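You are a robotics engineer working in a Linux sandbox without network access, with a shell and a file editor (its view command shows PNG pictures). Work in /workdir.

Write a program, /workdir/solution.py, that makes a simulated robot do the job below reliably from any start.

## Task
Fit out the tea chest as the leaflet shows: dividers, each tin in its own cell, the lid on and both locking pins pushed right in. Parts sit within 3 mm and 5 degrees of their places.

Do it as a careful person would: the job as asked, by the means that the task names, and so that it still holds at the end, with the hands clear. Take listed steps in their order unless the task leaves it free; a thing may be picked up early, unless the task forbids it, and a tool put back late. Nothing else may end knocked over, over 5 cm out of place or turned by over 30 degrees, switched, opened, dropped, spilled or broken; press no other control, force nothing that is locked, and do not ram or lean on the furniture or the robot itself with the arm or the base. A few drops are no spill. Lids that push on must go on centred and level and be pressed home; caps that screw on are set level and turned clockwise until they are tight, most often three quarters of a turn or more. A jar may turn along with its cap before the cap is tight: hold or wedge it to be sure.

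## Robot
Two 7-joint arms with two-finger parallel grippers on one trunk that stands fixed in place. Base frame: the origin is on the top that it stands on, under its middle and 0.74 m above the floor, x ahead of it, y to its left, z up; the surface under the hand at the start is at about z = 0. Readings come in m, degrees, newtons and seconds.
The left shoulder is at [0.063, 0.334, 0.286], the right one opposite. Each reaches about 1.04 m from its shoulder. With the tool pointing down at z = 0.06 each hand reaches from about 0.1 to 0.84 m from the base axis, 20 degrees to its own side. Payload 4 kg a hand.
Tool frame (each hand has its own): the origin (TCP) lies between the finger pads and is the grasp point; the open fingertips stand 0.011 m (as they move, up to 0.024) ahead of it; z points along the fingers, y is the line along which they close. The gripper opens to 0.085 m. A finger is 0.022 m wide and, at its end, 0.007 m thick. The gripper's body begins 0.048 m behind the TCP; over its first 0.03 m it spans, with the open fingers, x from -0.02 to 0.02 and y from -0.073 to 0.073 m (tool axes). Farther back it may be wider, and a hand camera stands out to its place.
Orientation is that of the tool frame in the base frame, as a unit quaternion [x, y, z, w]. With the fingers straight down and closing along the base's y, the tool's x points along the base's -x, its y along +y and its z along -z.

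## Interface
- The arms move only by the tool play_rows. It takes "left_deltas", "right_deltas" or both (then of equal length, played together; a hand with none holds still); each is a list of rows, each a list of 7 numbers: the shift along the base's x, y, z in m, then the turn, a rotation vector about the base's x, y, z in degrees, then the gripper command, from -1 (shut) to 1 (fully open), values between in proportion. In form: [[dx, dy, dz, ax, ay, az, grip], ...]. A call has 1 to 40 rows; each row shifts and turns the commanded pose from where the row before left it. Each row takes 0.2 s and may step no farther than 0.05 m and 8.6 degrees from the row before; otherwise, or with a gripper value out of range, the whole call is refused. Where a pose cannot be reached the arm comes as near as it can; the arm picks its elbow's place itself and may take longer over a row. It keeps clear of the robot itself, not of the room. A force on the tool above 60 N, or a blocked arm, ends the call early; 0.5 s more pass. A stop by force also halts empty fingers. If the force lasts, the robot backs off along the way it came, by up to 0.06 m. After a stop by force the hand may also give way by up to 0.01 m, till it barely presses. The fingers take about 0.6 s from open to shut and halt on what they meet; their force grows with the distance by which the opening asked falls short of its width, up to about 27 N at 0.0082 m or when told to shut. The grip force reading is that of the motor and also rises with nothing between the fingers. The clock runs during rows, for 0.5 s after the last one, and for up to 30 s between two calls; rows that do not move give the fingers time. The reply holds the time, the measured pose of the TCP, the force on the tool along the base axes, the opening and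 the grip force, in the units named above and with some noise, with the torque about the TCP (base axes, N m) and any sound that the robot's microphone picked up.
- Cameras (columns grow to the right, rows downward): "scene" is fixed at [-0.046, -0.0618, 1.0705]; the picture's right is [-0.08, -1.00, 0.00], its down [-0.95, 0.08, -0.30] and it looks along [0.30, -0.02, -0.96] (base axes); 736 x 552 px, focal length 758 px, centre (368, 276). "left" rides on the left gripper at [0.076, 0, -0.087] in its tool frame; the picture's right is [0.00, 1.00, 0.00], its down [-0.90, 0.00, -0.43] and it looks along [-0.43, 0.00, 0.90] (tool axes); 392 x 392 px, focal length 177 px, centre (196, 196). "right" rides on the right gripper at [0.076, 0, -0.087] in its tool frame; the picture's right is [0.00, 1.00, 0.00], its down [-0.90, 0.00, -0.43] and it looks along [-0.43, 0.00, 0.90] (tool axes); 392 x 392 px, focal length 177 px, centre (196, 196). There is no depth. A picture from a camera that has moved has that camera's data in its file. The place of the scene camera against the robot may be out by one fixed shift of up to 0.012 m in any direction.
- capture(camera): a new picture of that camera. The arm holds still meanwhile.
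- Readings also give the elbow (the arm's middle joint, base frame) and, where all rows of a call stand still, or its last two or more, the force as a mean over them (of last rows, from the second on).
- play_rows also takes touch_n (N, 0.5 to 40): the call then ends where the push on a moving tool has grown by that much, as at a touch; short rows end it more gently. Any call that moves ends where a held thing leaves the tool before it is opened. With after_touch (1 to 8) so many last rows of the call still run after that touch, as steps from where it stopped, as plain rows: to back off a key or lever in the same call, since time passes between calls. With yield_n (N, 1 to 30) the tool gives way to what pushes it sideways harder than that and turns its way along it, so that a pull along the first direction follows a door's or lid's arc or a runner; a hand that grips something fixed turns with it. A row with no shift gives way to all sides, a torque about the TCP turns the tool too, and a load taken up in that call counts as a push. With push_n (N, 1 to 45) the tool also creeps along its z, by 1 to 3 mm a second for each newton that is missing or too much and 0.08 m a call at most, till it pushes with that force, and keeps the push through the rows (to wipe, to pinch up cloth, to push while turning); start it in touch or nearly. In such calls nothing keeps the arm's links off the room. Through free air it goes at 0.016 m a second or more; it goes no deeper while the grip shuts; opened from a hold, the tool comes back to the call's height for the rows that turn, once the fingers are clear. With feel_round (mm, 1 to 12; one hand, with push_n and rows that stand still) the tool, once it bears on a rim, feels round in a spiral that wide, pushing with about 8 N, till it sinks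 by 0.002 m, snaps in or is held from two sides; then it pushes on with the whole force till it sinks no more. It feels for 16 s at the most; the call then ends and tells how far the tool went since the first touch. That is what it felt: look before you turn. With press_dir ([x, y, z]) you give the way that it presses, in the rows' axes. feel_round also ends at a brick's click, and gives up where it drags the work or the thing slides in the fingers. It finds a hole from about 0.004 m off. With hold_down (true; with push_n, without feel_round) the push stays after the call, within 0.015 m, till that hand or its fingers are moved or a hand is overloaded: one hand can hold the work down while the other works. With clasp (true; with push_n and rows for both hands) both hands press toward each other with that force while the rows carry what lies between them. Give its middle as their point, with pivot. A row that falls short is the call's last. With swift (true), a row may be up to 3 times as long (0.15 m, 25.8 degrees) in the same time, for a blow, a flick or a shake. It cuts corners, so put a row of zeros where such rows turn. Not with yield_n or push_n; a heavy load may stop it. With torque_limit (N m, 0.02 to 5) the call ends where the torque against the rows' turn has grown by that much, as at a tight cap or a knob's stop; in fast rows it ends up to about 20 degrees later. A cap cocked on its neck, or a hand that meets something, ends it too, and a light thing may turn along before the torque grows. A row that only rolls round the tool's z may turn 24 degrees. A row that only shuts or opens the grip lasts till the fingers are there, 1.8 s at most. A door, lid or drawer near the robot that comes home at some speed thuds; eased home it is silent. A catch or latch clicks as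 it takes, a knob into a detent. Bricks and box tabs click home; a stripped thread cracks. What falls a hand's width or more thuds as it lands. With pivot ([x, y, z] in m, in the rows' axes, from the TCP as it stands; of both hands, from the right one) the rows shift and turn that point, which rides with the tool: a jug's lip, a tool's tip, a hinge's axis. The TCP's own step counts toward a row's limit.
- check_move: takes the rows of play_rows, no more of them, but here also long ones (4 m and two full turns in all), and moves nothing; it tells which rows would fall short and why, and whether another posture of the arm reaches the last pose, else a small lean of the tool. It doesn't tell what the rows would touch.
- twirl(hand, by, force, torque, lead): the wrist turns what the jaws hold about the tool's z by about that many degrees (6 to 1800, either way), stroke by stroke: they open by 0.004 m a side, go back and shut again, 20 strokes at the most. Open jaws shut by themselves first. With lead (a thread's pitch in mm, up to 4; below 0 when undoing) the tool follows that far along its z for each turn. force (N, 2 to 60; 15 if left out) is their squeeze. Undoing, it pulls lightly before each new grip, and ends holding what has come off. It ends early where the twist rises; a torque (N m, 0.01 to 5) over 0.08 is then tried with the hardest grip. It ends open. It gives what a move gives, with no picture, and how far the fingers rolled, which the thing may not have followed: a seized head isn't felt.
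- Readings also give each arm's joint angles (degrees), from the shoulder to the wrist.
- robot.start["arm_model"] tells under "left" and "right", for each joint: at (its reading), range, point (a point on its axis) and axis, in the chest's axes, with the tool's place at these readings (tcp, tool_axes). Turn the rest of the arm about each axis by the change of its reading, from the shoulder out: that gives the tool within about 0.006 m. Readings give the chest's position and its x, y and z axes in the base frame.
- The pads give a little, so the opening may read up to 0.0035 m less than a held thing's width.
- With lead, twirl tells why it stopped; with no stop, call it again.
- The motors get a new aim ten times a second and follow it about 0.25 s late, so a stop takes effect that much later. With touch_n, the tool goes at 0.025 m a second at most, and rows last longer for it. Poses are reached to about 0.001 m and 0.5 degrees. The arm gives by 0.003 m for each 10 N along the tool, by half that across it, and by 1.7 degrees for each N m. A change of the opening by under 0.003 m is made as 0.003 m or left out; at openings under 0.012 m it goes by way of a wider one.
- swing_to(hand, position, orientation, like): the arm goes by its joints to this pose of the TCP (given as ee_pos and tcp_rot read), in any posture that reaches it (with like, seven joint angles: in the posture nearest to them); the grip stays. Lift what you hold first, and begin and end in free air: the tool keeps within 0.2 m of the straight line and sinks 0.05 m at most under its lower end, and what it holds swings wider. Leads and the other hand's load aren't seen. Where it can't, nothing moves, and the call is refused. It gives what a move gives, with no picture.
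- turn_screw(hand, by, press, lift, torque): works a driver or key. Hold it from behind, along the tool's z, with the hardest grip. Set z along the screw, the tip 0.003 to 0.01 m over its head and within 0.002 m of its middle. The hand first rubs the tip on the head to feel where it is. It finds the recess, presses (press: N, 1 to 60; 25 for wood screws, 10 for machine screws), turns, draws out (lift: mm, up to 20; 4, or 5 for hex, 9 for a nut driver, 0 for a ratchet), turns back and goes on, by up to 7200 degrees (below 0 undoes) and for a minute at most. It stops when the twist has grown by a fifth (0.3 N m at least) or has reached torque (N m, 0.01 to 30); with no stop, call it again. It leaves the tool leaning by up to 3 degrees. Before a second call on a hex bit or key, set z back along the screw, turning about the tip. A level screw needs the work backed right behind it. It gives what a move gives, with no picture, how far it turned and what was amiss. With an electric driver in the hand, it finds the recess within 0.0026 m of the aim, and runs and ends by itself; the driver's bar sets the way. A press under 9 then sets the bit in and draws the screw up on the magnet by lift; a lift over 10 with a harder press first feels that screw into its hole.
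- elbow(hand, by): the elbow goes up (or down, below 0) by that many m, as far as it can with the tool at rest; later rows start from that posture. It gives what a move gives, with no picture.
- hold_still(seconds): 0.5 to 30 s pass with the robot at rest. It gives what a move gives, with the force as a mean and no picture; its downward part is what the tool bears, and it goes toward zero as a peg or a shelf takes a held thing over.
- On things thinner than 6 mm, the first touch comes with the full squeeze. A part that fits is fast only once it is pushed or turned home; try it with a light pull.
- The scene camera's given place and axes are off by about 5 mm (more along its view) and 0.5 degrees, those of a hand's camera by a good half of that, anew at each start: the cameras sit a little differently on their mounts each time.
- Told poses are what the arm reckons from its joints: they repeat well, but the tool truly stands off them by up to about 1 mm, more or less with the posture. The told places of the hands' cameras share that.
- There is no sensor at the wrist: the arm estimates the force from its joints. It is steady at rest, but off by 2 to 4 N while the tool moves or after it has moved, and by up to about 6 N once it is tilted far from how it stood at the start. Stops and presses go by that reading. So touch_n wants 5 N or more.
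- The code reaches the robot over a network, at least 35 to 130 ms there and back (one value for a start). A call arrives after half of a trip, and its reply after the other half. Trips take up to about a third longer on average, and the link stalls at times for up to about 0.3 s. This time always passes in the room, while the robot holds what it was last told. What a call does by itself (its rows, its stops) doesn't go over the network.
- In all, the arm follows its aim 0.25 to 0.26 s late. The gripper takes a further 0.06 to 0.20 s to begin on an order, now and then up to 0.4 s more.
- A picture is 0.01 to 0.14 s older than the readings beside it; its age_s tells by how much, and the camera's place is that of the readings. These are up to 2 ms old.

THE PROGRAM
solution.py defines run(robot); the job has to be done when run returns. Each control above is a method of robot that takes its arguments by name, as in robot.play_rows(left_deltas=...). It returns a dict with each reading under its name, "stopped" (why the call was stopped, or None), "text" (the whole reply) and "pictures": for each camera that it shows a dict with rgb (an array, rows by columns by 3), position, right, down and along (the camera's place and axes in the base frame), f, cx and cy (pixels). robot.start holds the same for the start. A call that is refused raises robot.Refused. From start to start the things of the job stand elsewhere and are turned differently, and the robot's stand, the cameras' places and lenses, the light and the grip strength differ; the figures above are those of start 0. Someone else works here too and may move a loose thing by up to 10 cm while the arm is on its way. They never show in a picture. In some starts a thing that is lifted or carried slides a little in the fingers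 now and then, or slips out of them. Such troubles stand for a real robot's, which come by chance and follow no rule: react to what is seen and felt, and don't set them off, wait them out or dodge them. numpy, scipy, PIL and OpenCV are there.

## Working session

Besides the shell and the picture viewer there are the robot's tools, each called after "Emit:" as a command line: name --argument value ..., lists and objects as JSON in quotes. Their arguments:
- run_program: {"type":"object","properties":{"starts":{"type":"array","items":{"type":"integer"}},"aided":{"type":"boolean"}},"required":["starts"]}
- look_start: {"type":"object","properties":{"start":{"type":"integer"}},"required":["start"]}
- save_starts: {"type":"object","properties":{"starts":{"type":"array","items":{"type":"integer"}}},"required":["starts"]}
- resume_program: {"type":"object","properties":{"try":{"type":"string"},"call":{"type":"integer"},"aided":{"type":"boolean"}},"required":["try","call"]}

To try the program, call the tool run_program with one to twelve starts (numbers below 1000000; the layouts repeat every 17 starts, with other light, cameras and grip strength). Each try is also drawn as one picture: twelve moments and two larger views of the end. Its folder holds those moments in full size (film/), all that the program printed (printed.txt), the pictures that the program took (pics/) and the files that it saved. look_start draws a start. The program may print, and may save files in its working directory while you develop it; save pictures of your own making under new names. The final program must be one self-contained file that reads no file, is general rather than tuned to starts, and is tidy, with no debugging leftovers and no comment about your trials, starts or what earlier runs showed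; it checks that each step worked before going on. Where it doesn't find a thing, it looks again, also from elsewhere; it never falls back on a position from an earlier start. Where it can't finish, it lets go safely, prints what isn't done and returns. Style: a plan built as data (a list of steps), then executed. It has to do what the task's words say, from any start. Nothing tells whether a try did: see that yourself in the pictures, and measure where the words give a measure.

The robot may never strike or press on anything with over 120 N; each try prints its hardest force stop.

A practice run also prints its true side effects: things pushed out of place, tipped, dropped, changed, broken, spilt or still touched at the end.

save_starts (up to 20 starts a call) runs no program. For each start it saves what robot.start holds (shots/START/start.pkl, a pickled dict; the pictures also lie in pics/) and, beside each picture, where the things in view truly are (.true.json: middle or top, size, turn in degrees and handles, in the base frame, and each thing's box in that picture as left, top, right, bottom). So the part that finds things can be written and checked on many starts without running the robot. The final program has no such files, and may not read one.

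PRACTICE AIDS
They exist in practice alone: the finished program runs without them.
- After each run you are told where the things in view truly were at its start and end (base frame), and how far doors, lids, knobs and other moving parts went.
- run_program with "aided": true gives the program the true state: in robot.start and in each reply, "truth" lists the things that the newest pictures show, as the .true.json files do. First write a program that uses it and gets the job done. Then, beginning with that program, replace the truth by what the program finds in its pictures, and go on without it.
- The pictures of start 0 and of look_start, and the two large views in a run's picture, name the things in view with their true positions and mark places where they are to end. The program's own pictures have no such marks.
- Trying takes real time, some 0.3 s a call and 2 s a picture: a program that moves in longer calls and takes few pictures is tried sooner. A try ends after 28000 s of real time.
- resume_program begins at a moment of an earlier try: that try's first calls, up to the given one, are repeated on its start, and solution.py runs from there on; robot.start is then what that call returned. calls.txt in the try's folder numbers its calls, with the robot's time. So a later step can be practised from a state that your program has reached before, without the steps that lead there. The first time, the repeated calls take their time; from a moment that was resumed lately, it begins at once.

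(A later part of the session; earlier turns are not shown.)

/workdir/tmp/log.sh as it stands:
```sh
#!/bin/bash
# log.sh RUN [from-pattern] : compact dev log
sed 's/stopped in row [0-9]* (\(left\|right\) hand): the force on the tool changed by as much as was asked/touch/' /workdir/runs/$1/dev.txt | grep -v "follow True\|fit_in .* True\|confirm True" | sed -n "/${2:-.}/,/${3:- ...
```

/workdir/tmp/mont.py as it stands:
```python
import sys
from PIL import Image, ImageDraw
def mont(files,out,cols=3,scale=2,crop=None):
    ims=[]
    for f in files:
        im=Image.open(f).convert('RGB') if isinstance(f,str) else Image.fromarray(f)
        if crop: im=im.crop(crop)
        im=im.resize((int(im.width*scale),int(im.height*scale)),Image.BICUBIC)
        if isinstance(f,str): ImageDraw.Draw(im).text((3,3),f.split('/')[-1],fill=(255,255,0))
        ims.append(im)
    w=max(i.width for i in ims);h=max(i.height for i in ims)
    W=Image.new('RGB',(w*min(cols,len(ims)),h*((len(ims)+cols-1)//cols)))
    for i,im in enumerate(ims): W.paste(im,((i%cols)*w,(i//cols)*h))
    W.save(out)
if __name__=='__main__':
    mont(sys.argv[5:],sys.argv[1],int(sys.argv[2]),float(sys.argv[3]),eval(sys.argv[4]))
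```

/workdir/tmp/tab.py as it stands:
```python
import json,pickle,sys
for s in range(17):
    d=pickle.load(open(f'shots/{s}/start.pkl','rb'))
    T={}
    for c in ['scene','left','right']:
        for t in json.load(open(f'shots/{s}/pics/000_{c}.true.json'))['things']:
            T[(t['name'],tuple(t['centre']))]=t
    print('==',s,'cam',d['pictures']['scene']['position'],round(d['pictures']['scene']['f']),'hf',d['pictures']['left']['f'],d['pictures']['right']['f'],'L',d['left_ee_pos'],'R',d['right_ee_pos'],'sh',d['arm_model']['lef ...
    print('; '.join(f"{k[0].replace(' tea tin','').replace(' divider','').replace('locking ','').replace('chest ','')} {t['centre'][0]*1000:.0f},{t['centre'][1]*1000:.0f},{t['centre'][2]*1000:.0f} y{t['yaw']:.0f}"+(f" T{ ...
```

```bash
cd /workdir && cat tmp/vlib.py tmp/p1.py tmp/s1.py; python3 tmp/tab.py | head -40
```

```text
import sys,pickle,time,glob
sys.path.insert(0,'/workdir/tmp')
for _f in sorted(glob.glob('/workdir/src/*.py')): exec(compile(open(_f).read(),_f,'exec'))
from mont import mont
np.set_printoptions(precision=2,suppress=True,linewidth=200)
RUNS=['004_start0']+[f'005_start{i}' for i in (1,2,4,6,8,10,13,16)]
COLS=[capsule((.06,s*.33,0),(.06,s*.33,.29),.05) for s in (1,-1)]
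def load(run):
    L=pickle.load(open(f'/workdir/runs/{run}/log.pkl','rb')); cams={h:Camera(np.eye(4)) for h in HANDS}; rd={}; V=[]
    for n,k,r in L:
        rd.update({a:b for a,b in r.items() if a.startswith(HANDS)})
        if n=='capture' and k['camera']!='scene':
            h=k['camera']; v=View(r['pictures'][h],cams[h],pose(rd[h+'_ee_pos'],Rotation.from_quat(rd[h+'_tcp_rot']).as_matrix()),rd[h+'_finger_gap'],MAST+COLS)
            v.tag=r['tag'] or ('',); v.hand=h; v.truth=r.get('truth',[]); v.raw=r['pictures'][h]['rgb']; V.append(v)
    return V,cams
def draw(v,items,sc=1,col=(0,255,255),depths=None):
    im=cv2.resize(np.clip(v.rgb**.8*170,0,255).astype(np.uint8),None,fx=sc,fy=sc,interpolation=cv2.INTER_CUBIC)
    if depths is not None: im[cv2.Canny(cv2.resize((depths<.16).astype(np.uint8)*255,None,fx=sc,fy=sc),50,100)>0]=(255,0,255)
    for shape,T in items:
        e=shape.edges; eye=apply(inv(T),v.T[:3,3]); f=np.einsum('mi,mki->mk',eye-e.points,e.faces)>0; ok=(f[:,0]!=f[:,1])|(f[:,0]&~e.smooth)
        if len(shape.solids)>1: ok&=~hidden(e.points,eye,shape.solids)
        a,z=v.project(apply(T,e.points-e.tangents*e.lengths[:,None]*.3)); b,_=v.project(apply(T,e.points+e.tangents*e.lengths[:,None]*.3)); ok&=z>.02
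        for p,q in zip(a[ok],b[ok]): cv2.line(im,tuple((((p+.5)*sc-.5)*16).astype(int).tolist()),tuple((((q+.5)*sc-.5)*16).astype(int).tolist()),col,1,cv2.LINE_AA,4)
    return im
def desc(T): return f'{T[:3,3]*1000} y{heading(T):.1f} t{np.degrees(np.arccos(np.clip(T[2,2],-1,1))):.1f}'
from vlib import *
import json
CAL=pickle.load(open('/workdir/tmp/cal.pkl','rb'))
class Fake:
    class Refused(Exception): pass
def world(s,sign=1):
    r=Fake(); r.start=pickle.load(open(f'/workdir/shots/{s}/start.pkl','rb')); b=Bench(r); T={}
    for c in ['scene','left','right']:
        for t in json.load(open(f'/workdir/shots/{s}/pics/000_{c}.true.json'))['things']: T[(t['name'],tuple(t['centre']))]=t
    L=list(T.values()); div=np.mean([t['centre'] for t in L if 'divider' in t['name']],0)
    cx=min((.2336,.2836,.3336),key=lambda x:abs(x-div[0])); cy=min(np.arange(-.175,.13,.05),key=lambda y:abs(y-div[1]-.236))
    o=pose((cx,cy,0)); b.chest.believe(o); b.furniture,b.area=moved(o,FURNITURE),WORK_AREA+o[:2,3]; b.backdrop=b.furniture+moved(o,OUT_OF_BOUNDS)
    run=[r for r in RUNS if r.endswith(f'start{s}')]
    for p in b.parts:
        key={'long':'long divider','short':'short divider'}.get(p.name.split()[1] if ' ' in p.name else '',None) or ('chest lid' if p.name=='lid' else 'locking pin' if p.name.endswith(' pin') else p.colour+' tea tin')
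        t=[t for t in L if t['name']==key]
        if not t: continue
        t=t[0]; L.remove(t); c=np.array(t['centre']); R=turn(EZ,t['yaw'])
        if p.name=='lid': p.believe(pose([*c[:2],.009],R@turn(EZ,90)))
        elif p.kind is TEA_TIN and t['tilt']:
            if t['tilt']==90: P=pose(c,R@(turn(EX,90*sign) if c[2]<.021 else turn(EZ,90)@turn(EY,90*sign)))
            else: P=pose(c,R@turn(EX,t['tilt']*sign))
            if run and t['tilt']!=90: P=CAL[run[0],p.colour]; P=P if P[2,2]>0 else P@pose(R=turn(EX,180))
            p.believe(P)
        else: p.believe(pose(c,R))
    b.fixtures=[x for p in b.parts if p.boxes for x in moved(p.T,p.kind.holder)]
    g=grid(*b.area,.02); mats=[block((-125,110,-9),(125,430,9)),block((-125,-420,-9),(160,-120,9))]
    g=g[g[:,0]<cx+.14]; d=least_distance(moved(o,[Box(m.T,m.half+[0,0,1]) for m in mats]),g); b.flat=np.r_[g[d>.048],g[d<-.048]+.009*EZ]; b.flat=b.flat[least_distance(b.things(),b.flat)>.01]
    for a in b.arms: a.readings[a.name+'_joint angles']=a.parked
    return b
if __name__=='__main__':
  for s in (map(int,sys.argv[2:]) if sys.argv[2:] else range(17)):
    b=world(s,int(sys.argv[1])); out=[]; t0=time.time()
    for p in b.parts:
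        if not p.boxes: out.append(p.name+'?'); continue
        txt=p.colour[:3]+':'
        for k in range(4):
            m=Chooser(b,p,[]).choose()
            if not m: txt+='FAIL'; break
            Q=b.chest.T@m.target if m.home else m.target
            txt+=f"{m.arm.name[0].upper()}{tilt(p.T@m.grip.T):.0f}/{tilt(Q@m.grip.T):.0f}"+(f"d{m.drop*1000:.0f}" if m.drop else '')+(f"({m.cost:.0f})" if m.cost>4.5 else '')+('' if m.home else '>')
            if m.home: break
            p.believe(Q)
        p.believe(b.chest.T@p.place,b.chest); out.append(txt)
    print(s,f'{time.time()-t0:.0f}s',' '.join(out),flush=True)
from off import *
for run in sys.argv[1:]:
  r=Run(run); print('==',run)
  for h in HANDS:
    prev=None; shut=False; start=0
    for n,(name,kw,rep) in enumerate(r.L):
        if h+'_deltas' in kw:
            s=kw[h+'_deltas'][-1][6]<-.99
            if s and not shut: prev=None; start=n; t0=rep['time']
            shut=s
        if not shut or h+'_ee_pos' not in rep: continue
        T=pose(rep[h+'_ee_pos'],Rotation.from_quat(rep[h+'_tcp_rot']).as_matrix())
        tr=rep.get('truth',[])
        if 'left the tool' in (rep.get('stopped') or '') and h in rep['stopped']:
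            print(f'  {h[0]} call {n} SLIP {prev and prev[0]} {rep["time"]-t0:.1f}s after shut, {name}, z={T[2,3]:.3f} gap {rep[h+"_finger_gap"]}')
        if not tr or rep[h+'_finger_gap']<.002: continue
        t=min(tr,key=lambda t:np.linalg.norm(np.array(t['centre'])-T[:3,3]))
        if np.linalg.norm(np.array(t['centre'])-T[:3,3])>.06: continue
        loc=apply(inv(T),np.array(t['centre']))*1000
        if prev and prev[0]==t['name'] and np.linalg.norm(loc-prev[1])>2.0 and not (rep.get('stopped') and 'touch_n' in kw) and T[2,3]>.06:
            print(f'  {h[0]} call {n} {t["name"]} {rep["time"]-t0:.1f}s {name} z={T[2,3]:.3f} d={loc-prev[1]} tilt {prev[2]}->{t["tilt"]} tooltilt {tilt(T):.0f}')
        prev=(t['name'],loc,t['tilt'])
== 0 cam [-0.046  -0.0618  1.0705] 758 hf 176.7 176.7 L [0.5824, -0.0562, 0.2663] R [0.4008, -0.471, 0.3533] sh [0.06, 0.33, -0.1283] [-0.0001, -0.0001, 0.2857]
black 68,-452,32 y83; blue 300,5,19 y2 T90; lid 356,214,44 y-88; green 116,64,32 y-15; pin 403,-330,19 y91; pin 404,-388,19 y-89; long 213,-365,29 y-89; long 258,-364,29 y-89; orange 65,132,32 y180; pink 356,69,41 y-88; purple 421,71,41 y-88; red 379,-479,41 y-53; short 303,-364,29 y-89; short 348,-363,29 y-89; white 85,225,32 y-60; yellow 309,-477,41 y170
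== 1 cam [0.0241 0.1208 1.1027] 585 hf 176.7 176.7 L [0.4505, 0.091, 0.2768] R [0.451, -0.3031, 0.2574] sh [0.06, 0.33, -0.1283] [0.0, 0.0002, 0.2858]
black 252,-356,41 y-87; blue 321,226,41 y-86; lid 382,375,44 y-86; green 204,250,37 y21 T14; pin 423,-172,19 y93; pin 426,-230,19 y-87; long 235,-213,29 y-87; long 280,-211,29 y-87; orange 249,327,41 y-86; pink 397,185,37 y-58 T16; purple 459,211,41 y12; red 452,-373,41 y-111; short 325,-209,29 y-87; short 370,-207,29 y-87; white 163,350,32 y152; yellow 332,-352,41 y-87
== 2 cam [-0.0017 -0.1418  1.1359] 675 hf 176.7 176.7 L [0.4273, 0.1688, 0.3089] R [0.4336, -0.1515, 0.342] sh [0.06, 0.33, -0.1283] [0.0001, -0.0, 0.286]
black 194,-266,36 y-147 T12; blue 318,286,41 y-12; lid 424,460,44 y-70; green 158,295,32 y44; pin 452,-191,19 y-98; pin 460,-133,19 y82; long 267,-139,29 y-98; long 312,-145,29 y-98; orange 259,401,41 y-2; pink 403,280,41 y-88; purple 468,281,41 y-88; red 494,-370,19 y84 T90; short 356,-151,29 y-98; short 401,-157,29 y-98; white 255,498,41 y84; yellow 356,-347,38 y131 T18
== 3 cam [-0.4452  1.0041  1.2123] 758 hf 176.7 176.7 L [0.4587, -0.0313, 0.3607] R [0.4774, -0.5814, 0.2678] sh [0.06, 0.33, -0.1283] [0.0, -0.0001, 0.2857]
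black 59,-512,32 y-38; blue 324,5,41 y-90; lid 394,150,44 y-90; cruet stand 617,-560,43 y-77; green 231,42,41 y-90; pin 459,-455,19 y-91; pin 460,-397,19 y89; long 270,-424,29 y-91; long 315,-426,29 y-91; orange 90,20,32 y120; pink 389,5,41 y-90; purple 476,5,41 y-94; red 436,-571,41 y-91; short 360,-427,29 y-91; short 405,-428,29 y-91; yellow 338,-592,41 y-73
== 4 cam [0.0233 0.0588 1.1039] 538 hf 176.7 176.7 L [0.4597, -0.0026, 0.3607] R [0.4385, -0.4193, 0.3584] sh [0.06, 0.33, -0.1283] [0.0001, 0.0, 0.2858]
black 136,-409,36 y20 T14; blue 259,158,41 y28; lid 344,300,44 y-90; green 83,163,32 y-160; pin 374,-218,19 y93; pin 377,-276,19 y-87; long 186,-259,29 y-87; long 231,-257,29 y-87; orange 154,277,36 y-159 T16; pink 339,155,41 y-90; purple 417,130,41 y-146; red 389,-397,41 y-60; short 276,-255,29 y-87; short 321,-252,29 y-87; white 46,232,32 y-71; yellow 283,-397,41 y-87
== 5 cam [-0.0632  0.4277  1.3705] 750 hf 176.7 176.7 L [0.4689, 0.2752, 0.2777] R [0.4383, -0.1388, 0.2974] sh [0.06, 0.33, -0.1283] [0.0, -0.0003, 0.2857]
black 239,-247,41 y-53; blue 332,326,41 y-91; lid 403,470,44 y-91; green 267,346,41 y-91; pin 440,-66,19 y92; pin 442,-124,19 y-88; long 251,-105,29 y-88; long 296,-104,29 y-88; orange 159,334,32 y20; pink 397,325,41 y-91; purple 464,282,38 y117 T19; red 441,-187,41 y32; short 341,-102,29 y-88; short 386,-100,29 y-88; white 94,473,32 y101; yellow 332,-227,41 y143
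== 6 cam [-0.4031  0.9275  1.0717] 758 hf 176.7 176.7 L [0.4079, 0.2108, 0.3164] R [0.4475, -0.1061, 0.2752] sh [0.06, 0.33, -0.1283] [0.0001, 0.0, 0.2858]
black 232,-262,41 y114; blue 294,308,41 y-171; lid 397,537,44 y-96; green 167,291,19 y109 T90; pin 423,-81,19 y94; pin 427,-139,19 y-86; long 236,-125,29 y-86; long 281,-122,29 y-86; orange 210,407,38 y25 T24; pink 389,305,41 y-90; purple 461,286,41 y31; red 464,-310,37 y-74 T17; short 325,-119,29 y-86; short 370,-117,29 y-86; white 240,594,32 y59; yellow 334,-262,41 y-86
== 7 cam [-0.069  -0.3707  0.997 ] 706 hf 176.7 176.7 L [0.4826, 0.2507, 0.2673] R [0.4246, -0.1764, 0.3538] sh [0.06, 0.33, -0.1283] [0.0, -0.0001, 0.2855]
black 248,-247,41 y-94; blue 289,296,41 y-94; lid 419,470,44 y125; green 230,329,41 y-102; pin 436,-143,19 y-94; pin 440,-86,19 y86; long 248,-104,29 y-94; long 293,-107,29 y-94; orange 172,426,32 y38; pink 361,296,41 y-66; purple 468,292,41 y-155; red 469,-309,37 y-29 T18; short 338,-110,29 y-94; short 383,-114,29 y-94; white 170,497,32 y-174; yellow 304,-268,41 y-15
== 8 cam [-0.0701  0.011   1.1444] 614 hf 176.7 176.7 L [0.3694, -0.07, 0.3603] R [0.4948, -0.5334, 0.3129] sh [0.06, 0.33, -0.1283] [-0.0, -0.0, 0.2859]
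black 156,-438,41 y-146; blue 224,105,41 y-90; lid 294,250,44 y-90; green 146,126,41 y-169; pin 352,-343,19 y-92; pin 354,-285,19 y88; long 163,-311,29 y-92; long 208,-312,29 y-92; orange 68,221,19 y-80 T90; pink 294,47,35 y179 T39; purple 405,112,34 y-70 T44; red 363,-399,41 y33; short 253,-314,29 y-92; short 298,-315,29 y-92; white 1,211,32 y-22; yellow 220,-491,41 y-88
== 9 cam [-0.0952  0.0978  1.1619] 668 hf 176.7 176.7 L [0.4599, 0.0124, 0.3605] R [0.4799, -0.4574, 0.3251] sh [0.06, 0.33, -0.1283] [0.0, -0.0001, 0.2857]
black -25,-238,32 y66; blue 236,173,37 y-138 T17; lid 307,362,44 y-90; green 171,239,41 y-90; leaflet 521,48,133 y-91; pin 359,-186,19 y94; pin 363,-244,19 y-86; long 172,-233,29 y-86; long 217,-229,29 y-86; orange 95,230,32 y-8; pink 301,218,41 y-90; purple 384,210,41 y100; red 382,-380,41 y46; short 262,-226,29 y-86; short 307,-222,29 y-86; yellow 276,-324,41 y-172
== 10 cam [-0.4463  0.9325  1.4168] 758 hf 176.7 176.7 L [0.5487, 0.3543, 0.2549] R [0.4498, -0.0953, 0.3115] sh [0.06, 0.33, -0.1283] [-0.0001, -0.0001, 0.2857]
black 91,-205,32 y167; blue 324,305,41 y-90; lid 394,450,44 y-90; green 230,321,41 y149; pin 457,-125,19 y-92; pin 459,-67,19 y88; long 268,-92,29 y-92; long 313,-94,29 y-92; orange 268,405,41 y14; pink 389,305,41 y-90; purple 454,305,41 y-90; red 450,-204,41 y169; short 358,-95,29 y-92; short 403,-97,29 y-92; white 205,500,36 y174 T14; yellow 353,-238,41 y-92
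== 11 cam [-0.0597 -0.3664  0.9367] 612 hf 176.7 176.7 L [0.437, 0.1427, 0.2748] R [0.4828, -0.2504, 0.3199] sh [0.06, 0.33, -0.1283] [-0.0, 0.0001, 0.2857]
black 241,-326,41 y127; blue 324,205,41 y-90; lid 408,383,44 y-112; green 167,245,32 y92; pin 430,-224,19 y-90; pin 431,-167,19 y90; long 241,-197,29 y-90; long 286,-198,29 y-90; orange 197,345,32 y-32; pink 389,205,41 y-90; purple 476,202,41 y-62; red 427,-314,41 y99; short 331,-198,29 y-90; short 376,-198,29 y-90; white 257,459,38 y121 T17; yellow 331,-325,41 y-130
== 12 cam [ 0.0014 -0.6619  0.983 ] 684 hf 176.7 176.7 L [0.4574, -0.0455, 0.3608] R [0.401, -0.4819, 0.3506] sh [0.06, 0.33, -0.1283] [0.0001, 0.0001, 0.2859]
black 58,-431,32 y-8; blue 324,5,41 y-90; lid 370,166,44 y91; green 211,41,37 y-50 T15; pin 451,-437,19 y-92; pin 454,-379,19 y88; long 263,-404,29 y-92; long 307,-406,29 y-92; orange 127,98,32 y165; pink 389,5,41 y-90; purple 453,-24,41 y39; red 449,-540,41 y-135; short 352,-407,29 y-92; short 397,-409,29 y-92; white 196,283,19 y46 T90; yellow 347,-550,41 y-92
== 13 cam [ 0.0062 -0.0266  1.1134] 660 hf 176.7 176.7 L [0.457, 0.0493, 0.2639] R [0.4726, -0.269, 0.3404] sh [0.06, 0.33, -0.1283] [-0.0, 0.0003, 0.2859]
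black 113,-209,32 y55; blue 318,233,41 y-32; lid 418,387,44 y-91; green 203,233,19 y-61 T90; pin 440,-222,19 y-90; pin 440,-164,19 y90; long 250,-197,29 y-90; long 295,-196,29 y-90; orange 133,247,32 y64; pink 410,242,41 y-91; purple 466,155,24 y92 T90; red 408,-365,41 y-57; short 340,-196,29 y-90; short 385,-196,29 y-90; white 262,422,41 y-163; yellow 321,-350,41 y-83
== 14 cam [-0.1814  0.3137  0.8969] 546 hf 176.7 176.7 L [0.4599, -0.0011, 0.36] R [0.4433, -0.608, 0.2748] sh [0.06, 0.33, -0.1283] [-0.0001, -0.0002, 0.2857]
black 170,-499,32 y45; blue 329,16,41 y-89; lid 431,178,44 y23; green 263,35,41 y-89; pin 458,-392,19 y93; pin 461,-450,19 y-87; long 270,-433,29 y-87; long 315,-431,29 y-87; orange 154,63,32 y-14; pink 394,16,41 y-89; purple 466,-12,41 y13; red 482,-532,41 y28; short 360,-429,29 y-87; short 405,-427,29 y-87; white 99,197,32 y79; yellow 380,-538,41 y49
== 15 cam [-0.1251  0.0611  1.1756] 536 hf 176.7 176.7 L [0.3697, -0.0706, 0.3604] R [0.4121, -0.5838, 0.2951] sh [0.06, 0.33, -0.1283] [-0.0001, 0.0, 0.286]
black 69,-438,32 y50; blue 275,45,41 y-91; lid 348,188,44 y-91; green 133,97,19 y-124 T90; pin 405,-330,19 y94; pin 409,-388,19 y-86; long 218,-375,29 y-86; long 263,-372,29 y-86; orange 101,146,32 y-128; pink 340,43,41 y-91; purple 405,42,41 y-91; red 448,-590,19 y-144 T90; short 307,-369,29 y-86; short 352,-366,29 y-86; white 166,341,32 y2; yellow 344,-518,41 y90
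== 16 cam [-0.0894  0.2838  0.948 ] 533 hf 176.7 176.7 L [0.5405, -0.0517, 0.2945] R [0.4769, -0.5382, 0.2604] sh [0.06, 0.33, -0.1283] [-0.0001, -0.0, 0.2857]
black 182,-514,35 y79 T17; blue 333,-44,38 y-103 T44; lid 418,155,44 y-92; green 131,42,32 y-127; pin 427,-376,19 y91; pin 428,-434,19 y-89; long 237,-411,29 y-89; long 282,-410,29 y-89; orange 145,116,32 y-13; pink 409,10,41 y-92; purple 484,20,41 y81; red 421,-575,41 y120; short 327,-410,29 y-89; short 372,-409,29 y-89; white 137,212,32 y-98; yellow 309,-587,41 y179
```

```bash
cd /workdir && W=140 tmp/log.sh 013_start2 "===== blue tin" | grep -v "  survey\|inspect 1\|stop: touch" | head -120
```

```text
[748 1199s c61] ===== blue tin
[752 1209s c61] locate [316.8 286.3  39.6] y167.5 t0.0 2 views merit 0.50 | truth d=[-1.2  0.3 -1.4] y-12.0 t0
[752 1209s c61] choose right cost 0.3 tilts 0/0 w37 open55 drop0 home=True [376.9  76.1  41.5] y-89.8 t0.0
[773 1241s c61] picked gap 37.2 held-nominal [0.4 1.2 0.1] | truth d=[-1.5 -1.5  0.1] y-13.0 t1
[789 1267s c62]   stroke False part-goal [ 0.   0.4 40.3] F [2.1 2.9 1. ] gap 37.2
[794 1278s c62]   inspect 2 views d(tool) [0.4 0.3 0.5] [0.1 0.5 0. ] sup 0.25 | truth d=[0.1 5.  0.3] y90.0 t1
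[799 1283s c62]   stroke False part-goal [ 0.9  0.5 40.1] F [0.4 1.6 3.2] gap 37.2
[806 1289s c62]   stroke False part-goal [ 1.8  0.6 38. ] F [ 0.1  1.4 -0.4] gap 36.8
[813 1296s c63]   stroke False part-goal [-0.5  0.3 38.6] F [1.8 2.6 2. ] gap 36.8
[820 1302s c63]   stroke False part-goal [ 0.1 -2.6 36.3] F [ 1.5 -1.3  3.3] gap 36.8
[827 1309s c63]   stroke False part-goal [-0.6  1.4 37.5] F [0.3 2.3 1.6] gap 36.8
[838 1330s c63]   inspect 2 views d(tool) [ 4.9  0.  -4.4] [0.  3.6 0.1] sup 0.33 | truth d=[-0.6  1.7  3.5] y89.0 t3
[843 1336s c64]   stroke False part-goal [ 1.5 -0.8 43.9] F [1.2 0.2 0.2] gap 36.8
[851 1346s c64]   stroke False part-goal [-1.   1.6  5.3] F [ 1.4 -0.9 -0.9] gap 36.8
[859 1357s c64]   stroke False part-goal [-1.9 -0.5  5.8] F [-0.3 -0.2  1.1] gap 36.8
[867 1368s c64]   stroke False part-goal [0.9 0.3 7.4] F [-2.5 -0.1  2.9] gap 36.8
[875 1380s c65]   stroke False part-goal [2.4 0.6 6.5] F [-0.6  0.2  2.3] gap 36.8
[883 1391s c65]   stroke False part-goal [-2.8 -0.6  6.3] F [0.2 0.2 1.8] gap 36.8
[884 1393s c65] RECOVER Setback('it does not go in')
[895 1419s c65] put_down [317.1 286.7  44.8] y167.5 t0.1 | truth d=[ 0.1 -0.3  3.8] y-13.0 t0
[896 1420s c65] PRINT blue tin: it does not go in
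[903 1433s c66] locate [316.  286.2  40.1] y-13.7 t0.0 2 views merit 0.52 | truth d=[-1.  -0.8 -0.9] y-13.0 t0
[903 1433s c66] choose right cost 0.7 tilts 0/0 w37 open55 drop0 home=True [381.1  69.4  41.5] y-90.0 t0.0
[925 1463s c66] picked gap 36.8 held-nominal [ 0.4 -0.3 -0.1] | truth d=[-0.4 -0.6  0.7] y-14.0 t1
[941 1479s c66]   stroke False part-goal [-0.3  0.1 50.5] F [ 2.7 -2.2  0.5] gap 36.8
[948 1499s c73]   inspect 2 views d(tool) [-0.8  0.3  0.6] [ 0.  -0.  -0.1] sup 0.36 | truth d=[-0.4 -1.5  4.3] y-89.0 t1
[954 1508s c73]   stroke False part-goal [0.6 0.6 4.2] F [ 0.3 -4.7 14.4] gap 36.8
[961 1515s c73]   stroke False part-goal [ 2.5  0.4 53.5] F [ 0.3 -0.1  0.4] gap 36.8
[969 1525s c74]   stroke False part-goal [-1.3  0.1  5.7] F [2.  0.5 0.1] gap 36.8
[976 1532s c74]   stroke False part-goal [-0.  -1.  51.8] F [0.8 0.7 0.1] gap 36.8
[984 1541s c74]   stroke False part-goal [-1.   0.9  5.8] F [-1.6 -3.6  4.3] gap 36.8
[989 1564s c82]   inspect 2 views d(tool) [ 1.3  0.7 -1.7] [0.  0.6 0.1] sup 0.44 | truth d=[0.8 1.  6.8] y-90.0 t1
[995 1573s c82]   stroke False part-goal [ 2.1 -0.8  7.2] F [-0.2 -1.2  2. ] gap 36.8
[1003 1584s c82]   stroke False part-goal [-1.7  1.3  5.5] F [2.5 0.6 1.4] gap 36.8
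[1011 1596s c82]   stroke False part-goal [-0.6 -0.5  5.5] F [ 0.6 -1.2  0.3] gap 36.8
[1019 1607s c82]   stroke False part-goal [-0.8  0.3  5.2] F [-1.3 -0.3  2.7] gap 36.8
[1026 1614s c82]   stroke False part-goal [ 1.8 -0.  52.5] F [2.2 0.3 0.8] gap 36.8
[1034 1624s c83]   stroke False part-goal [-2.6 -0.1  5.7] F [ 0.7 -0.7  2.9] gap 36.8
[1035 1626s c83] RECOVER Setback('it does not go in')
[1046 1643s c83] put_down [315.4 286.5  51. ] y-13.5 t0.5 | truth d=[ 0.4  0.5 10. ] y-14.0 t0
[1047 1644s c83] PRINT blue tin: it does not go in
[1054 1658s c83] locate [313.7 286.6  40.2] y165.1 t0.0 2 views merit 0.38 | truth d=[-1.3  0.6 -0.8] y-14.0 t0
[1054 1658s c84] choose left cost 1.0 tilts 0/0 w37 open55 drop0 home=True [386.4  71.9  41.5] y91.2 t0.0
[1073 1679s c84]    stop: stopped in row 4 (left hand): the held thing left the tool [312.9 286.8 164.3] F [-0.5, 0.8, -0.8] touch None
[1073 1679s c84] RECOVER Slipped('it slipped out of the fingers')
[1074 1680s c84] PRINT blue tin: it slipped out of the fingers
[1080 1692s c84] locate [308.4 289.6  40.3] y150.5 t0.0 2 views merit 0.60 | truth d=[-0.6 -0.4 -0.7] y-29.0 t0
[1080 1692s c85] choose right cost 1.7 tilts 0/0 w37 open55 drop0 home=True [386.4  71.9  41.5] y91.2 t0.0
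[1090 1713s c85] RECOVER Setback('it is no longer where it was')
[1091 1715s c85] PRINT blue tin: it is no longer where it was
[1103 1736s c86] locate [316.9 347.8  40.8] y150.6 t0.0 3 views merit 0.49 | truth d=[-1.1 -0.2 -0.2] y-29.0 t0
[1103 1736s c87] choose left cost 1.6 tilts 0/0 w37 open55 drop0 home=True [386.4  71.9  41.5] y91.2 t0.0
[1121 1761s c87] picked gap 37.2 held-nominal [-0.5 -0.1  0.2] | truth d=[-0.8  0.2  0.3] y-29.0 t1
[1138 1781s c87]   stroke True part-goal [ 0.9  0.5 -0.3] F [-1.5  1.  12.3] gap 37.2
[1145 1792s c87]   shortfall 0.2 [-0.5 -0.3 -0.4] [0.2 1.5 0.9] | truth d=[-1.   0.1 -0.9] y-90.0 t0
[1145 1792s c87] ===== green tin
[1150 1798s c88] locate [156.9 294.7  31.5] y43.5 t0.0 2 views merit 0.50 | truth d=[-1.1 -0.3 -0.5] y44.0 t0
[1150 1798s c88] choose right cost 1.8 tilts 15/15 w47 open65 drop0 home=True [339.  126.8  41.5] y89.7 t0.0
[1171 1827s c88] picked gap 47.2 held-nominal [ 0.3  0.5 -0.1] | truth d=[-0.9  1.  -0.4] y43.0 t1
[1177 1836s c89]   follow False chest [339.7  72.2   0. ] y0.6 t0.0
[1177 1836s c89] RECOVER Setback('the chest is not to be seen')
[1188 1854s c89] put_down [157.3 295.1  36.4] y43.5 t0.1 | truth d=[-0.7 -0.9  4.4] y43.0 t0
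[1189 1855s c89] PRINT green tin: the chest is not to be seen
[1196 1868s c90] locate [158.2 295.8  31.7] y41.6 t0.0 2 views merit 0.51 | truth d=[ 0.2 -0.2 -0.3] y43.0 t0
[1196 1868s c90] choose right cost 3.2 tilts 15/15 w47 open65 drop2 home=True [339.1 127.2  41.5] y90.6 t0.0
[1218 1899s c90] picked gap 47.2 held-nominal [0.4 0.2 0.5] | truth d=[-0.6 -0.  -0.2] y42.0 t1
[1230 1913s c91]   follow False chest [339.8  72.2   0. ] y0.6 t0.0
[1230 1913s c91] RECOVER Setback('the chest is not to be seen')
[1242 1932s c91] put_down [158.5 294.7  36.6] y41.4 t0.4 | truth d=[-0.5 -1.3  4.6] y42.0 t0
[1243 1933s c91] PRINT green tin: the chest is not to be seen
[1250 1947s c92] locate [159.3 295.6  31.8] y40.8 t0.0 2 views merit 0.53 | truth d=[ 0.3 -0.4 -0.2] y42.0 t0
[1250 1947s c92] choose right cost 3.8 tilts 15/15 w47 open65 drop0 home=True [339.2 127.2  41.5] y90.6 t0.0
[1272 1978s c92] picked gap 47.6 held-nominal [-0.9  0.7  0.2] | truth d=[-1.7 -0.5  0.3] y41.0 t1
[1289 1997s c92]   stroke False part-goal [-0.8  0.  52.3] F [ 1.8 -1.2 -0.6] gap 47.2
[1300 2021s c98]   inspect 2 views d(tool) [-0.3  0.   0.3] [-0.   0.3 -0.1] sup 0.42 | truth d=[-0.  -1.   5.5] y92.0 t1
[1306 2030s c98]   stroke False part-goal [-0.6 -0.7  5.5] F [ 0.6 -1.3  1.2] gap 47.2
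[1308 2032s c99]   follow False chest [339.6  72.2   0. ] y0.3 t0.0
[1308 2032s c99] RECOVER Setback('the chest is not to be seen')
[1320 2052s c99] put_down [159.2 297.   37.2] y40.7 t0.3 | truth d=[-0.8 -2.   5.2] y41.0 t0
[1321 2053s c99] PRINT green tin: the chest is not to be seen
[1328 2067s c99] locate [160.1 298.3  31.9] y40.9 t0.0 2 views merit 0.54 | truth d=[ 0.1 -0.7 -0.1] y41.0 t0
[1328 2067s c100] choose left cost 5.0 tilts 30/30 w47 open65 drop0 home=True [339.3 127.2  41.5] y90.3 t0.0
[1346 2088s c100] picked gap 46.8 held-nominal [-0.9 -0.6  0.1] | truth d=[-0.2 -1.4  0.5] y41.0 t0
[1363 2108s c101]   stroke True part-goal [0.5 0.4 0.6] F [-0.8  1.  12. ] gap 46.8
[1371 2123s c101]   shortfall -0.4 [ 0.8  1.2 -0.7] [-0.3  0.5  0.4] | truth d=[-1.3 -0.  -1.2] y90.0 t0
[1371 2123s c101] ===== orange tin
[1375 2137s c101] locate [258.7 400.7  40.6] y-2.5 t0.0 2 views merit 0.59 | truth d=[-0.3 -0.3 -0.4] y-2.0 t0
[1375 2137s c102] choose right cost 1.7 tilts 15/15 w47 open65 drop0 home=True [338.3  17.2  41.5] y89.7 t0.0
[1396 2170s c102] picked gap 47.2 held-nominal [-0.5  0.6  0.2] | truth d=[-1.3  0.3  0.2] y-3.0 t0
[1414 2195s c102]   stroke False part-goal [2.7 0.8 4.4] F [ 2.4 -3.1 15.8] gap 47.2
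[1422 2209s c103]   inspect 2 views d(tool) [ 0.3 -0.1  4.2] [-0.1 -2.6  0. ] sup 0.38 | truth d=[-0.7 -0.6 -0.5] y91.0 t2
[1427 2216s c103]   stroke True part-goal [-0.5 -0.9 -0. ] F [ 0.4 -1.9  5.5] gap 47.2
[1434 2229s c104]   follow False chest [337.8  71.6   0. ] y0.5 t0.0
[1434 2229s c104]   shortfall 4.6 [0.1 0.1 4.2] [-0.2 -0.7  1.8] | truth d=[0.1 0.7 3.7] y91.0 t0
[1434 2229s c104] confirm False
[1439 2243s c105] locate [337.1  16.7  41.4] y91.5 t0.0 2 views merit 0.40 | truth d=[-0.9  0.7 -0.6] y91.0 t0
[1439 2243s c105]   shortfall -0.1 [ 0.1  1.1 -0.1] [ 0. -0.  1.] | truth d=[-0.9  0.7 -0.6] y91.0 t0
[1439 2243s c105] ===== black tin
[1465 2345s c150] locate [-32.6 -17.9  34.4] y111.9 t174.0 2 views merit 0.19 | truth d=[-226.6  248.1   -1.6] y-147.0 t12
[1465 2345s c157] choose NONE
[1493 2404s c165]   flat 1768
[1493 2404s c167] choose left cost 4.7 tilts 4/0 w37 open55 drop12 home=True [338.5  71.3  41.5] y-90.2 t0.0
[1526 2480s c175]   flat 1739
[1531 2497s c176] locate [ 192.9 -266.1   40.4] y33.6 t11.7 2 views merit 0.37 | truth d=[-1.1 -0.1  4.4] y-147.0 t12
[1531 2497s c178] choose left cost 4.9 tilts 10/15 w37 open55 drop14 home=True [338.8  72.7  41.5] y-90.5 t0.0
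[1552 2533s c179] picked gap 36.8 held-nominal [-0.6  0.1  0.2] | truth d=[-1.5  0.1  3.1] y-146.0 t12
[1570 2557s c179]   stroke False part-goal [-0.5 -2.  41.8] F [-0.2 -2.3  2. ] gap 36.8
[1577 2578s c185]   inspect 2 views d(tool) [-3.3  0.2  2.4] [ 0.  -3.7  0. ] sup 0.25 | truth d=[ 0.3 -3.9  1.8] y90.0 t5
[1583 2585s c185]   stroke False part-goal [ 1.3 -3.6 38. ] F [-0.9 -0.5  2.5] gap 36.8
[1590 2593s c185]   stroke True part-goal [ 1.9 -0.  13.3] F [-2.8  0.5  2. ] gap 36.8
[1597 2600s c185]   shortfall -0.4 [ 0.3  2.1 -1.1] [1.1 0.9 0.7] | truth d=[-0.   0.7 -1.6] y89.0 t0
[1597 2600s c185] ===== purple tin
[1601 2611s c186] locate [467.2 281.6  40.4] y91.5 t0.0 2 views merit 0.48 | truth d=[-0.8  0.6 -0.6] y-88.0 t0
[1601 2611s c186] choose left cost 0.3 tilts 0/0 w47 open65 drop0 home=True [294.1 127.2  41.5] y-90.3 t0.0
[1619 2632s c186]    stop: stopped in row 4 (left hand): the held thing left the tool [467.6 281.9 176.2] F [-0.2, -0.3, 2.5] touch None
[1619 2632s c186]    SOUND ['heard: thud']
[1619 2632s c186] RECOVER Slipped('it slipped out of the fingers')
[1620 2633s c186] PRINT purple tin: it slipped out of the fingers
[1625 2641s c186] locate [450.9 284.3  42.9] y106.5 t30.9 2 views merit 0.52 | truth d=[-2.1  0.3 -1.1] y-74.0 t32
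[1625 2641s c187] choose right cost 2.1 tilts 31/0 w47 open65 drop0 home=True [294.1 127.2  41.5] y89.7 t0.0
```

```bash
cd /workdir && W=150 tmp/log.sh 013_start3 | grep -v "  survey" | grep "inspect\|stroke\|=====\|picked\|PRINT" | head -90
```

```text
[68 115s c20] ===== back long divider
[93 174s c21] picked gap 4.4 held-nominal [-0.2  0.1 -1. ] | truth d=[-0.3 -0.1 -0.6] y-92.0 t1
[109 202s c22]   inspect 2 views d(tool) [ 0.8 -0.4 -0.7] [ 0.2  0.  -0.2] sup 0.48 | truth d=[ 0.2 -0.5 -0.2] y90.0 t0
[114 209s c22]   stroke True part-goal [-0.2 -0.8 -0.2] F [2.6 0.3 5.3] gap 4.4
[123 223s c22] ===== front long divider
[150 260s c23] picked gap 4.4 held-nominal [-0.4 -0.3  0.2] | truth d=[ 0.4 -0.2 -0.4] y-91.0 t0
[166 282s c25]   inspect 2 views d(tool) [0.8 0.6 1. ] [0.1 0.1 0.2] sup 0.52 | truth d=[-0.4 -0.7 -1.2] y-90.0 t0
[171 289s c25]   stroke True part-goal [-0.1  0.  -1.4] F [-0.4 -0.7  3.5] gap 4.4
[178 302s c25] ===== left short divider
[200 332s c26] picked gap 4.4 held-nominal [ 0.8  0.7 -0. ] | truth d=[-0.4  0.4  0.2] y-91.0 t0
[222 375s c26]   inspect 2 views d(tool) [-0.1 -0.4  0.8] [-0.  -0.1  0.1] sup 0.57 | truth d=[ 0.4 -0.2 -0.6] y180.0 t0
[227 382s c26]   stroke True part-goal [-0.1  0.  -1. ] F [-1.  -0.6  1.3] gap 4.4
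[234 394s c27] ===== right short divider
[256 425s c27] picked gap 4.4 held-nominal [ 0.1 -0.3 -0.2] | truth d=[ 0.3 -0.6 -1.7] y-91.0 t0
[277 458s c28]   inspect 2 views d(tool) [ 0.3  0.2 -1.2] [-0.   0.1  0.2] sup 0.59 | truth d=[ 0.4  0.  -1. ] y0.0 t0
[283 466s c28]   stroke True part-goal [ 0.3 -0.  -0.9] F [-3.2 -1.  10.1] gap 4.4
[291 476s c28] ===== red tin
[313 512s c29] picked gap 36.9 held-nominal [-0.   0.4 -0.1] | truth d=[-0.6  0.6  1.7] y-91.0 t0
[325 534s c29]   inspect 1 views d(tool) [ 0.7  0.2 -0.8] [0.  0.1 0.1] sup 0.55 | truth d=[-0.1 -1.3  2.6] y90.0 t1
[331 542s c29]   stroke True part-goal [ 0.  -0.9  2.4] F [-4.4 -1.9 15.2] gap 36.9
[338 553s c29] ===== yellow tin
[362 592s c30] picked gap 36.9 held-nominal [0.1 0.3 0.6] | truth d=[-0.5 -0.3  0.8] y-73.0 t0
[373 614s c30]   inspect 1 views d(tool) [ 1.2  0.5 -1.6] [ 0.1 -0.6  0. ] sup 0.57 | truth d=[ 0.3 -1.1  2.2] y91.0 t0
[379 623s c30]   stroke True part-goal [0.8 0.2 2.1] F [-2.3 -0.1  0.5] gap 36.9
[386 633s c31] ===== blue tin
[410 673s c32] picked gap 36.9 held-nominal [-0.3  0.5 -0.1] | truth d=[-0.4 -0.4 -0.5] y-90.0 t1
[421 683s c32]   inspect 1 views d(tool) [ 0.6  0.1 -2.4] [ 0.1 -1.2 -0.1] sup 0.45 | truth d=[-0.8 -1.1  2.2] y-90.0 t0
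[427 692s c32]   stroke True part-goal [ 0.4 -0.5  2.2] F [-2.2 -1.5  1.7] gap 36.9
[434 702s c32] ===== green tin
[458 736s c33] picked gap 46.7 held-nominal [0.1 0.4 0.3] | truth d=[-0.2  0.2 -1.3] y-90.0 t1
[469 754s c33]   inspect 1 views d(tool) [ 0.3  0.2 -0.4] [-0.1  0.6  0. ] sup 0.58 | truth d=[-0.4 -0.1 -0.6] y90.0 t1
[475 762s c33]   stroke True part-goal [-0.2  0.4  0.1] F [2.  3.1 8.6] gap 46.7
[483 776s c33] ===== orange tin
[508 812s c34] picked gap 47.1 held-nominal [ 0.1 -0.9  0.8] | truth d=[-1.  -0.1 -0.1] y120.0 t1
[519 823s c35]   inspect 1 views d(tool) [ 0.7  0.2 -0.4] [-0.   0.6  0. ] sup 0.50 | truth d=[-0.3 -0.3  0.1] y90.0 t0
[525 832s c35]   stroke True part-goal [ 0.2 -0.1  0.4] F [-2.4 -1.7 10.5] gap 47.1
[532 844s c35] ===== black tin
[556 884s c37] picked gap 46.7 held-nominal [ 0.2  0.3 -0.4] | truth d=[0.2 0.6 0.5] y-38.0 t0
[568 899s c37]   inspect 1 views d(tool) [-0.1 -0.1  0.8] [ 0.1  0.1 -0.1] sup 0.39 | truth d=[-1.6  0.2 -0.6] y90.0 t0
[573 905s c37]   stroke True part-goal [-0.7 -0.  14.2] F [-0.7  0.7 -1.3] gap 46.7
[580 916s c37] ===== purple tin
[604 953s c38] picked gap 46.7 held-nominal [ 1.3 -0.9  0.5] | truth d=[-0.2  1.1 -1. ] y-94.0 t1
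[615 969s c38]   inspect 1 views d(tool) [ 0.2  0.5 -0.7] [ 0.1  0.5 -0. ] sup 0.51 | truth d=[-0.3 -1.7 -0.8] y91.0 t1
[621 977s c38]   stroke True part-goal [-0.4 -0.3  0.6] F [ 2.   0.7 10.4] gap 46.7
[629 990s c38] ===== pink tin
[651 1019s c39] picked gap 46.7 held-nominal [1.1 0.2 0.3] | truth d=[ 0.5  1.2 -0.4] y-90.0 t0
[662 1036s c40]   inspect 1 views d(tool) [ 0.6  0.5 -0.1] [-0.   0.7  0. ] sup 0.52 | truth d=[-0.9 -0.9 -0.4] y89.0 t0
[667 1042s c40]   stroke True part-goal [-0.4 -0.3 -0.1] F [1.8 0.8 4.8] gap 46.7
[675 1056s c40] ===== white tin
[701 1104s c42] picked gap 47.1 held-nominal [-0.7  0.3  0.5] | truth d=[ 0.7 -0.5 -0.1] y-76.0 t90
[707 1118s c42]   inspect 1 views d(tool) [ 1.1 -0.3 -1.5] [ 0.1 -1.2 -0.2] sup 0.40 | truth d=[ 2.4 -0.1  0.1] y-90.0 t0
[743 1174s c46] picked gap 36.9 held-nominal [-0.4 -0.5 -0.7] | truth d=[ 0.8 -1.1 -0.3] y-91.0 t0
[754 1185s c46]   inspect 1 views d(tool) [-0.5 -0.   0.8] [-0.1  0.2  0. ] sup 0.64 | truth d=[-0.1 -0.9 -1.5] y-91.0 t1
[759 1191s c46]   stroke True part-goal [-0.6 -0.4 12.1] F [-2.4 -0.5 -0.2] gap 36.9
[766 1200s c46] ===== lid
[792 1241s c47] picked gap 26.0 held-nominal [-0.8  0.8  0.7] | truth d=[-0.1  1.   0.3] y-90.0 t0
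[812 1272s c47]   inspect 2 views d(tool) [-0.  -1.  -0.8] [ 0.1 -0.   0. ] sup 0.61 | truth d=[0.1 0.3 1.5] y-90.0 t0
[818 1281s c48]   stroke True part-goal [-0.2  0.5  0.7] F [-3.4 -1.5 10.3] gap 26.0
[825 1289s c48] ===== left pin
[851 1324s c48] picked gap 11.6 held-nominal [ 0.5 -0.2 -0.4] | truth d=[ 0.5 -0.9  1.1] y89.0 t0
[867 1357s c55]   inspect 2 views d(tool) [0. 0. 0.] [0. 0. 0.] sup 0.34 | truth d=[ 0.4 -1.   0.8] y90.0 t0
[878 1368s c55]   stroke True part-goal [-0.9  0.8  1.2] F [-1.   1.1  1.6] gap 11.6
[885 1378s c55] ===== right pin
[909 1410s c56] picked gap 11.6 held-nominal [-0.4 -0.1 -0.5] | truth d=[-0.7  1.   0.2] y-91.0 t0
[923 1430s c56]   inspect 2 views d(tool) [0. 0. 0.] [0. 0. 0.] sup 0.28 | truth d=[-0.5  0.4  0.1] y-90.0 t1
[929 1435s c56]   stroke False part-goal [ -0.6 -10.1   0.7] F [-1.1 -0.5  0.1] gap 11.6
[934 1443s c57]   inspect 2 views d(tool) [0. 0. 0.] [0. 0. 0.] sup 0.28 | truth d=[-0.4  0.2  0.6] y-90.0 t1
[939 1448s c57]   stroke False part-goal [  0.2 -10.4   0.7] F [-2.1 -0.6  1.6] gap 11.6
[941 1449s c57]   inspect 1 views d(tool) [0. 0. 0.] [0. 0. 0.] sup 0.31 | truth d=[0.2 0.  0.5] y-90.0 t0
[952 1460s c57]   stroke True part-goal [ 0.2 -2.2  1.4] F [-0.6  0.2  0. ] gap 11.6
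[959 1471s c57] ===== left pin
[966 1483s c58] ===== right pin
[973 1502s c58] PRINT The tea chest is fitted out.
```

```bash
cd /workdir && for s in 3 4 6 8 13 15; do echo -n "$s: "; grep "=====\|  stroke\|PRINT\|PRESS" runs/013_start$s/dev.txt | sed 's/^[^]]*] //' | awk '/=====/{printf " %s%s:", substr($2,1,3), substr($3,1,1)} /stroke True/{printf "T"} /stroke False/{printf "f"} /PRINT/{printf "!"} /PRESS/{printf "P"}'; echo; done; python3 tmp/s1.py 013_start1 013_start2 013_start4 | grep -v "play_rows z=0.0" | cut -c1-130 | head -50
```

```text
3:  bacl:T frol:T lefs:T rigs:T redt:T yelt:T blut:T gret:T orat:T blat:T purt:T pint:T whit:T lid:T lefp:T rigp:ffT lefp: rigp:!
4:  bacl:T frol:T lefs:T rigs:T redt:T yelt:T blut:T gret:!T orat:T blat:!!!!!!!
6:  bacl:T frol:T lefs:T rigs:T redt:T yelt:T blut:T gret:T orat:T blat:f!T purt:T pint:T whit:T lid:T lefp:!ffffffffffff!T rigp:ffffffffffff!ffffffffffT!!!!!!!
8:  bacl:T frol:T lefs:T rigs:T redt:T yelt:T blut:T gret:T orat:!!!!!!!!
13:  bacl:T frol:T lefs:T rigs:T redt:T yelt:T blut:T gret:T orat:T blat:T purt:T pint:T whit:T lid:T lefp:T rigp:T lefp: rigp:!
15:  bacl:ffffffT frol:T lefs:T rigs:T redt:T yelt:T blut:T gret:T orat:T blat:!T purt:T pint:T whit:T lid:T lefp:ffffffffffff!fffffffffffT rigp:!fffT lefp: rigp:P!
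== 013_start1
  l call 151 SLIP long divider 5.1s after shut, swing_to, z=0.157 gap 0.0
  l call 335 short divider 108.2s play_rows z=0.105 d=[-2.48  0.03  4.96] tilt 17->2 tooltilt 2
  r call 177 SLIP long divider 2.9s after shut, play_rows, z=0.177 gap 0.0
  r call 620 red tea tin 14.8s swing_to z=0.177 d=[-0.03  0.04  2.9 ] tilt 0->0 tooltilt 0
  r call 846 orange tea tin 14.9s swing_to z=0.177 d=[ 0.26 -0.15  9.  ] tilt 1->0 tooltilt 1
  r call 1859 SLIP locking pin 8.1s after shut, swing_to, z=0.147 gap 0.0
== 013_start2
  l call 1073 SLIP blue tea tin 2.8s after shut, play_rows, z=0.164 gap 0.0088
  l call 1619 SLIP purple tea tin 3.3s after shut, play_rows, z=0.176 gap 0.0228
  r call 624 red tea tin 177.9s swing_to z=0.171 d=[ 0.77 -0.6   2.61] tilt 1->1 tooltilt 8
  r call 709 yellow tea tin 17.1s swing_to z=0.179 d=[-0.6   1.89  2.26] tilt 18->3 tooltilt 15
  r call 774 blue tea tin 16.1s swing_to z=0.177 d=[-0.03 -1.84 -1.  ] tilt 1->0 tooltilt 0
  r call 1040 blue tea tin 175.2s play_rows z=0.129 d=[ 1.06 -0.27  6.23] tilt 2->1 tooltilt 2
  r call 1173 green tea tin 8.6s swing_to z=0.179 d=[2.02 0.21 4.53] tilt 1->1 tooltilt 15
  r call 1220 green tea tin 8.6s swing_to z=0.174 d=[1.51 0.32 4.67] tilt 1->0 tooltilt 15
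  r call 1659 purple tea tin 15.7s play_rows z=0.128 d=[-0.57  0.69  6.12] tilt 2->2 tooltilt 3
== 013_start4
  l call 255 short divider 3.0s play_rows z=0.154 d=[-0.02  0.    5.3 ] tilt 0->1 tooltilt 0
  r call 458 SLIP green tea tin 8.5s after shut, swing_to, z=0.177 gap 0.0
  r call 589 SLIP black tea tin 3.1s after shut, play_rows, z=0.172 gap 0.0004
```

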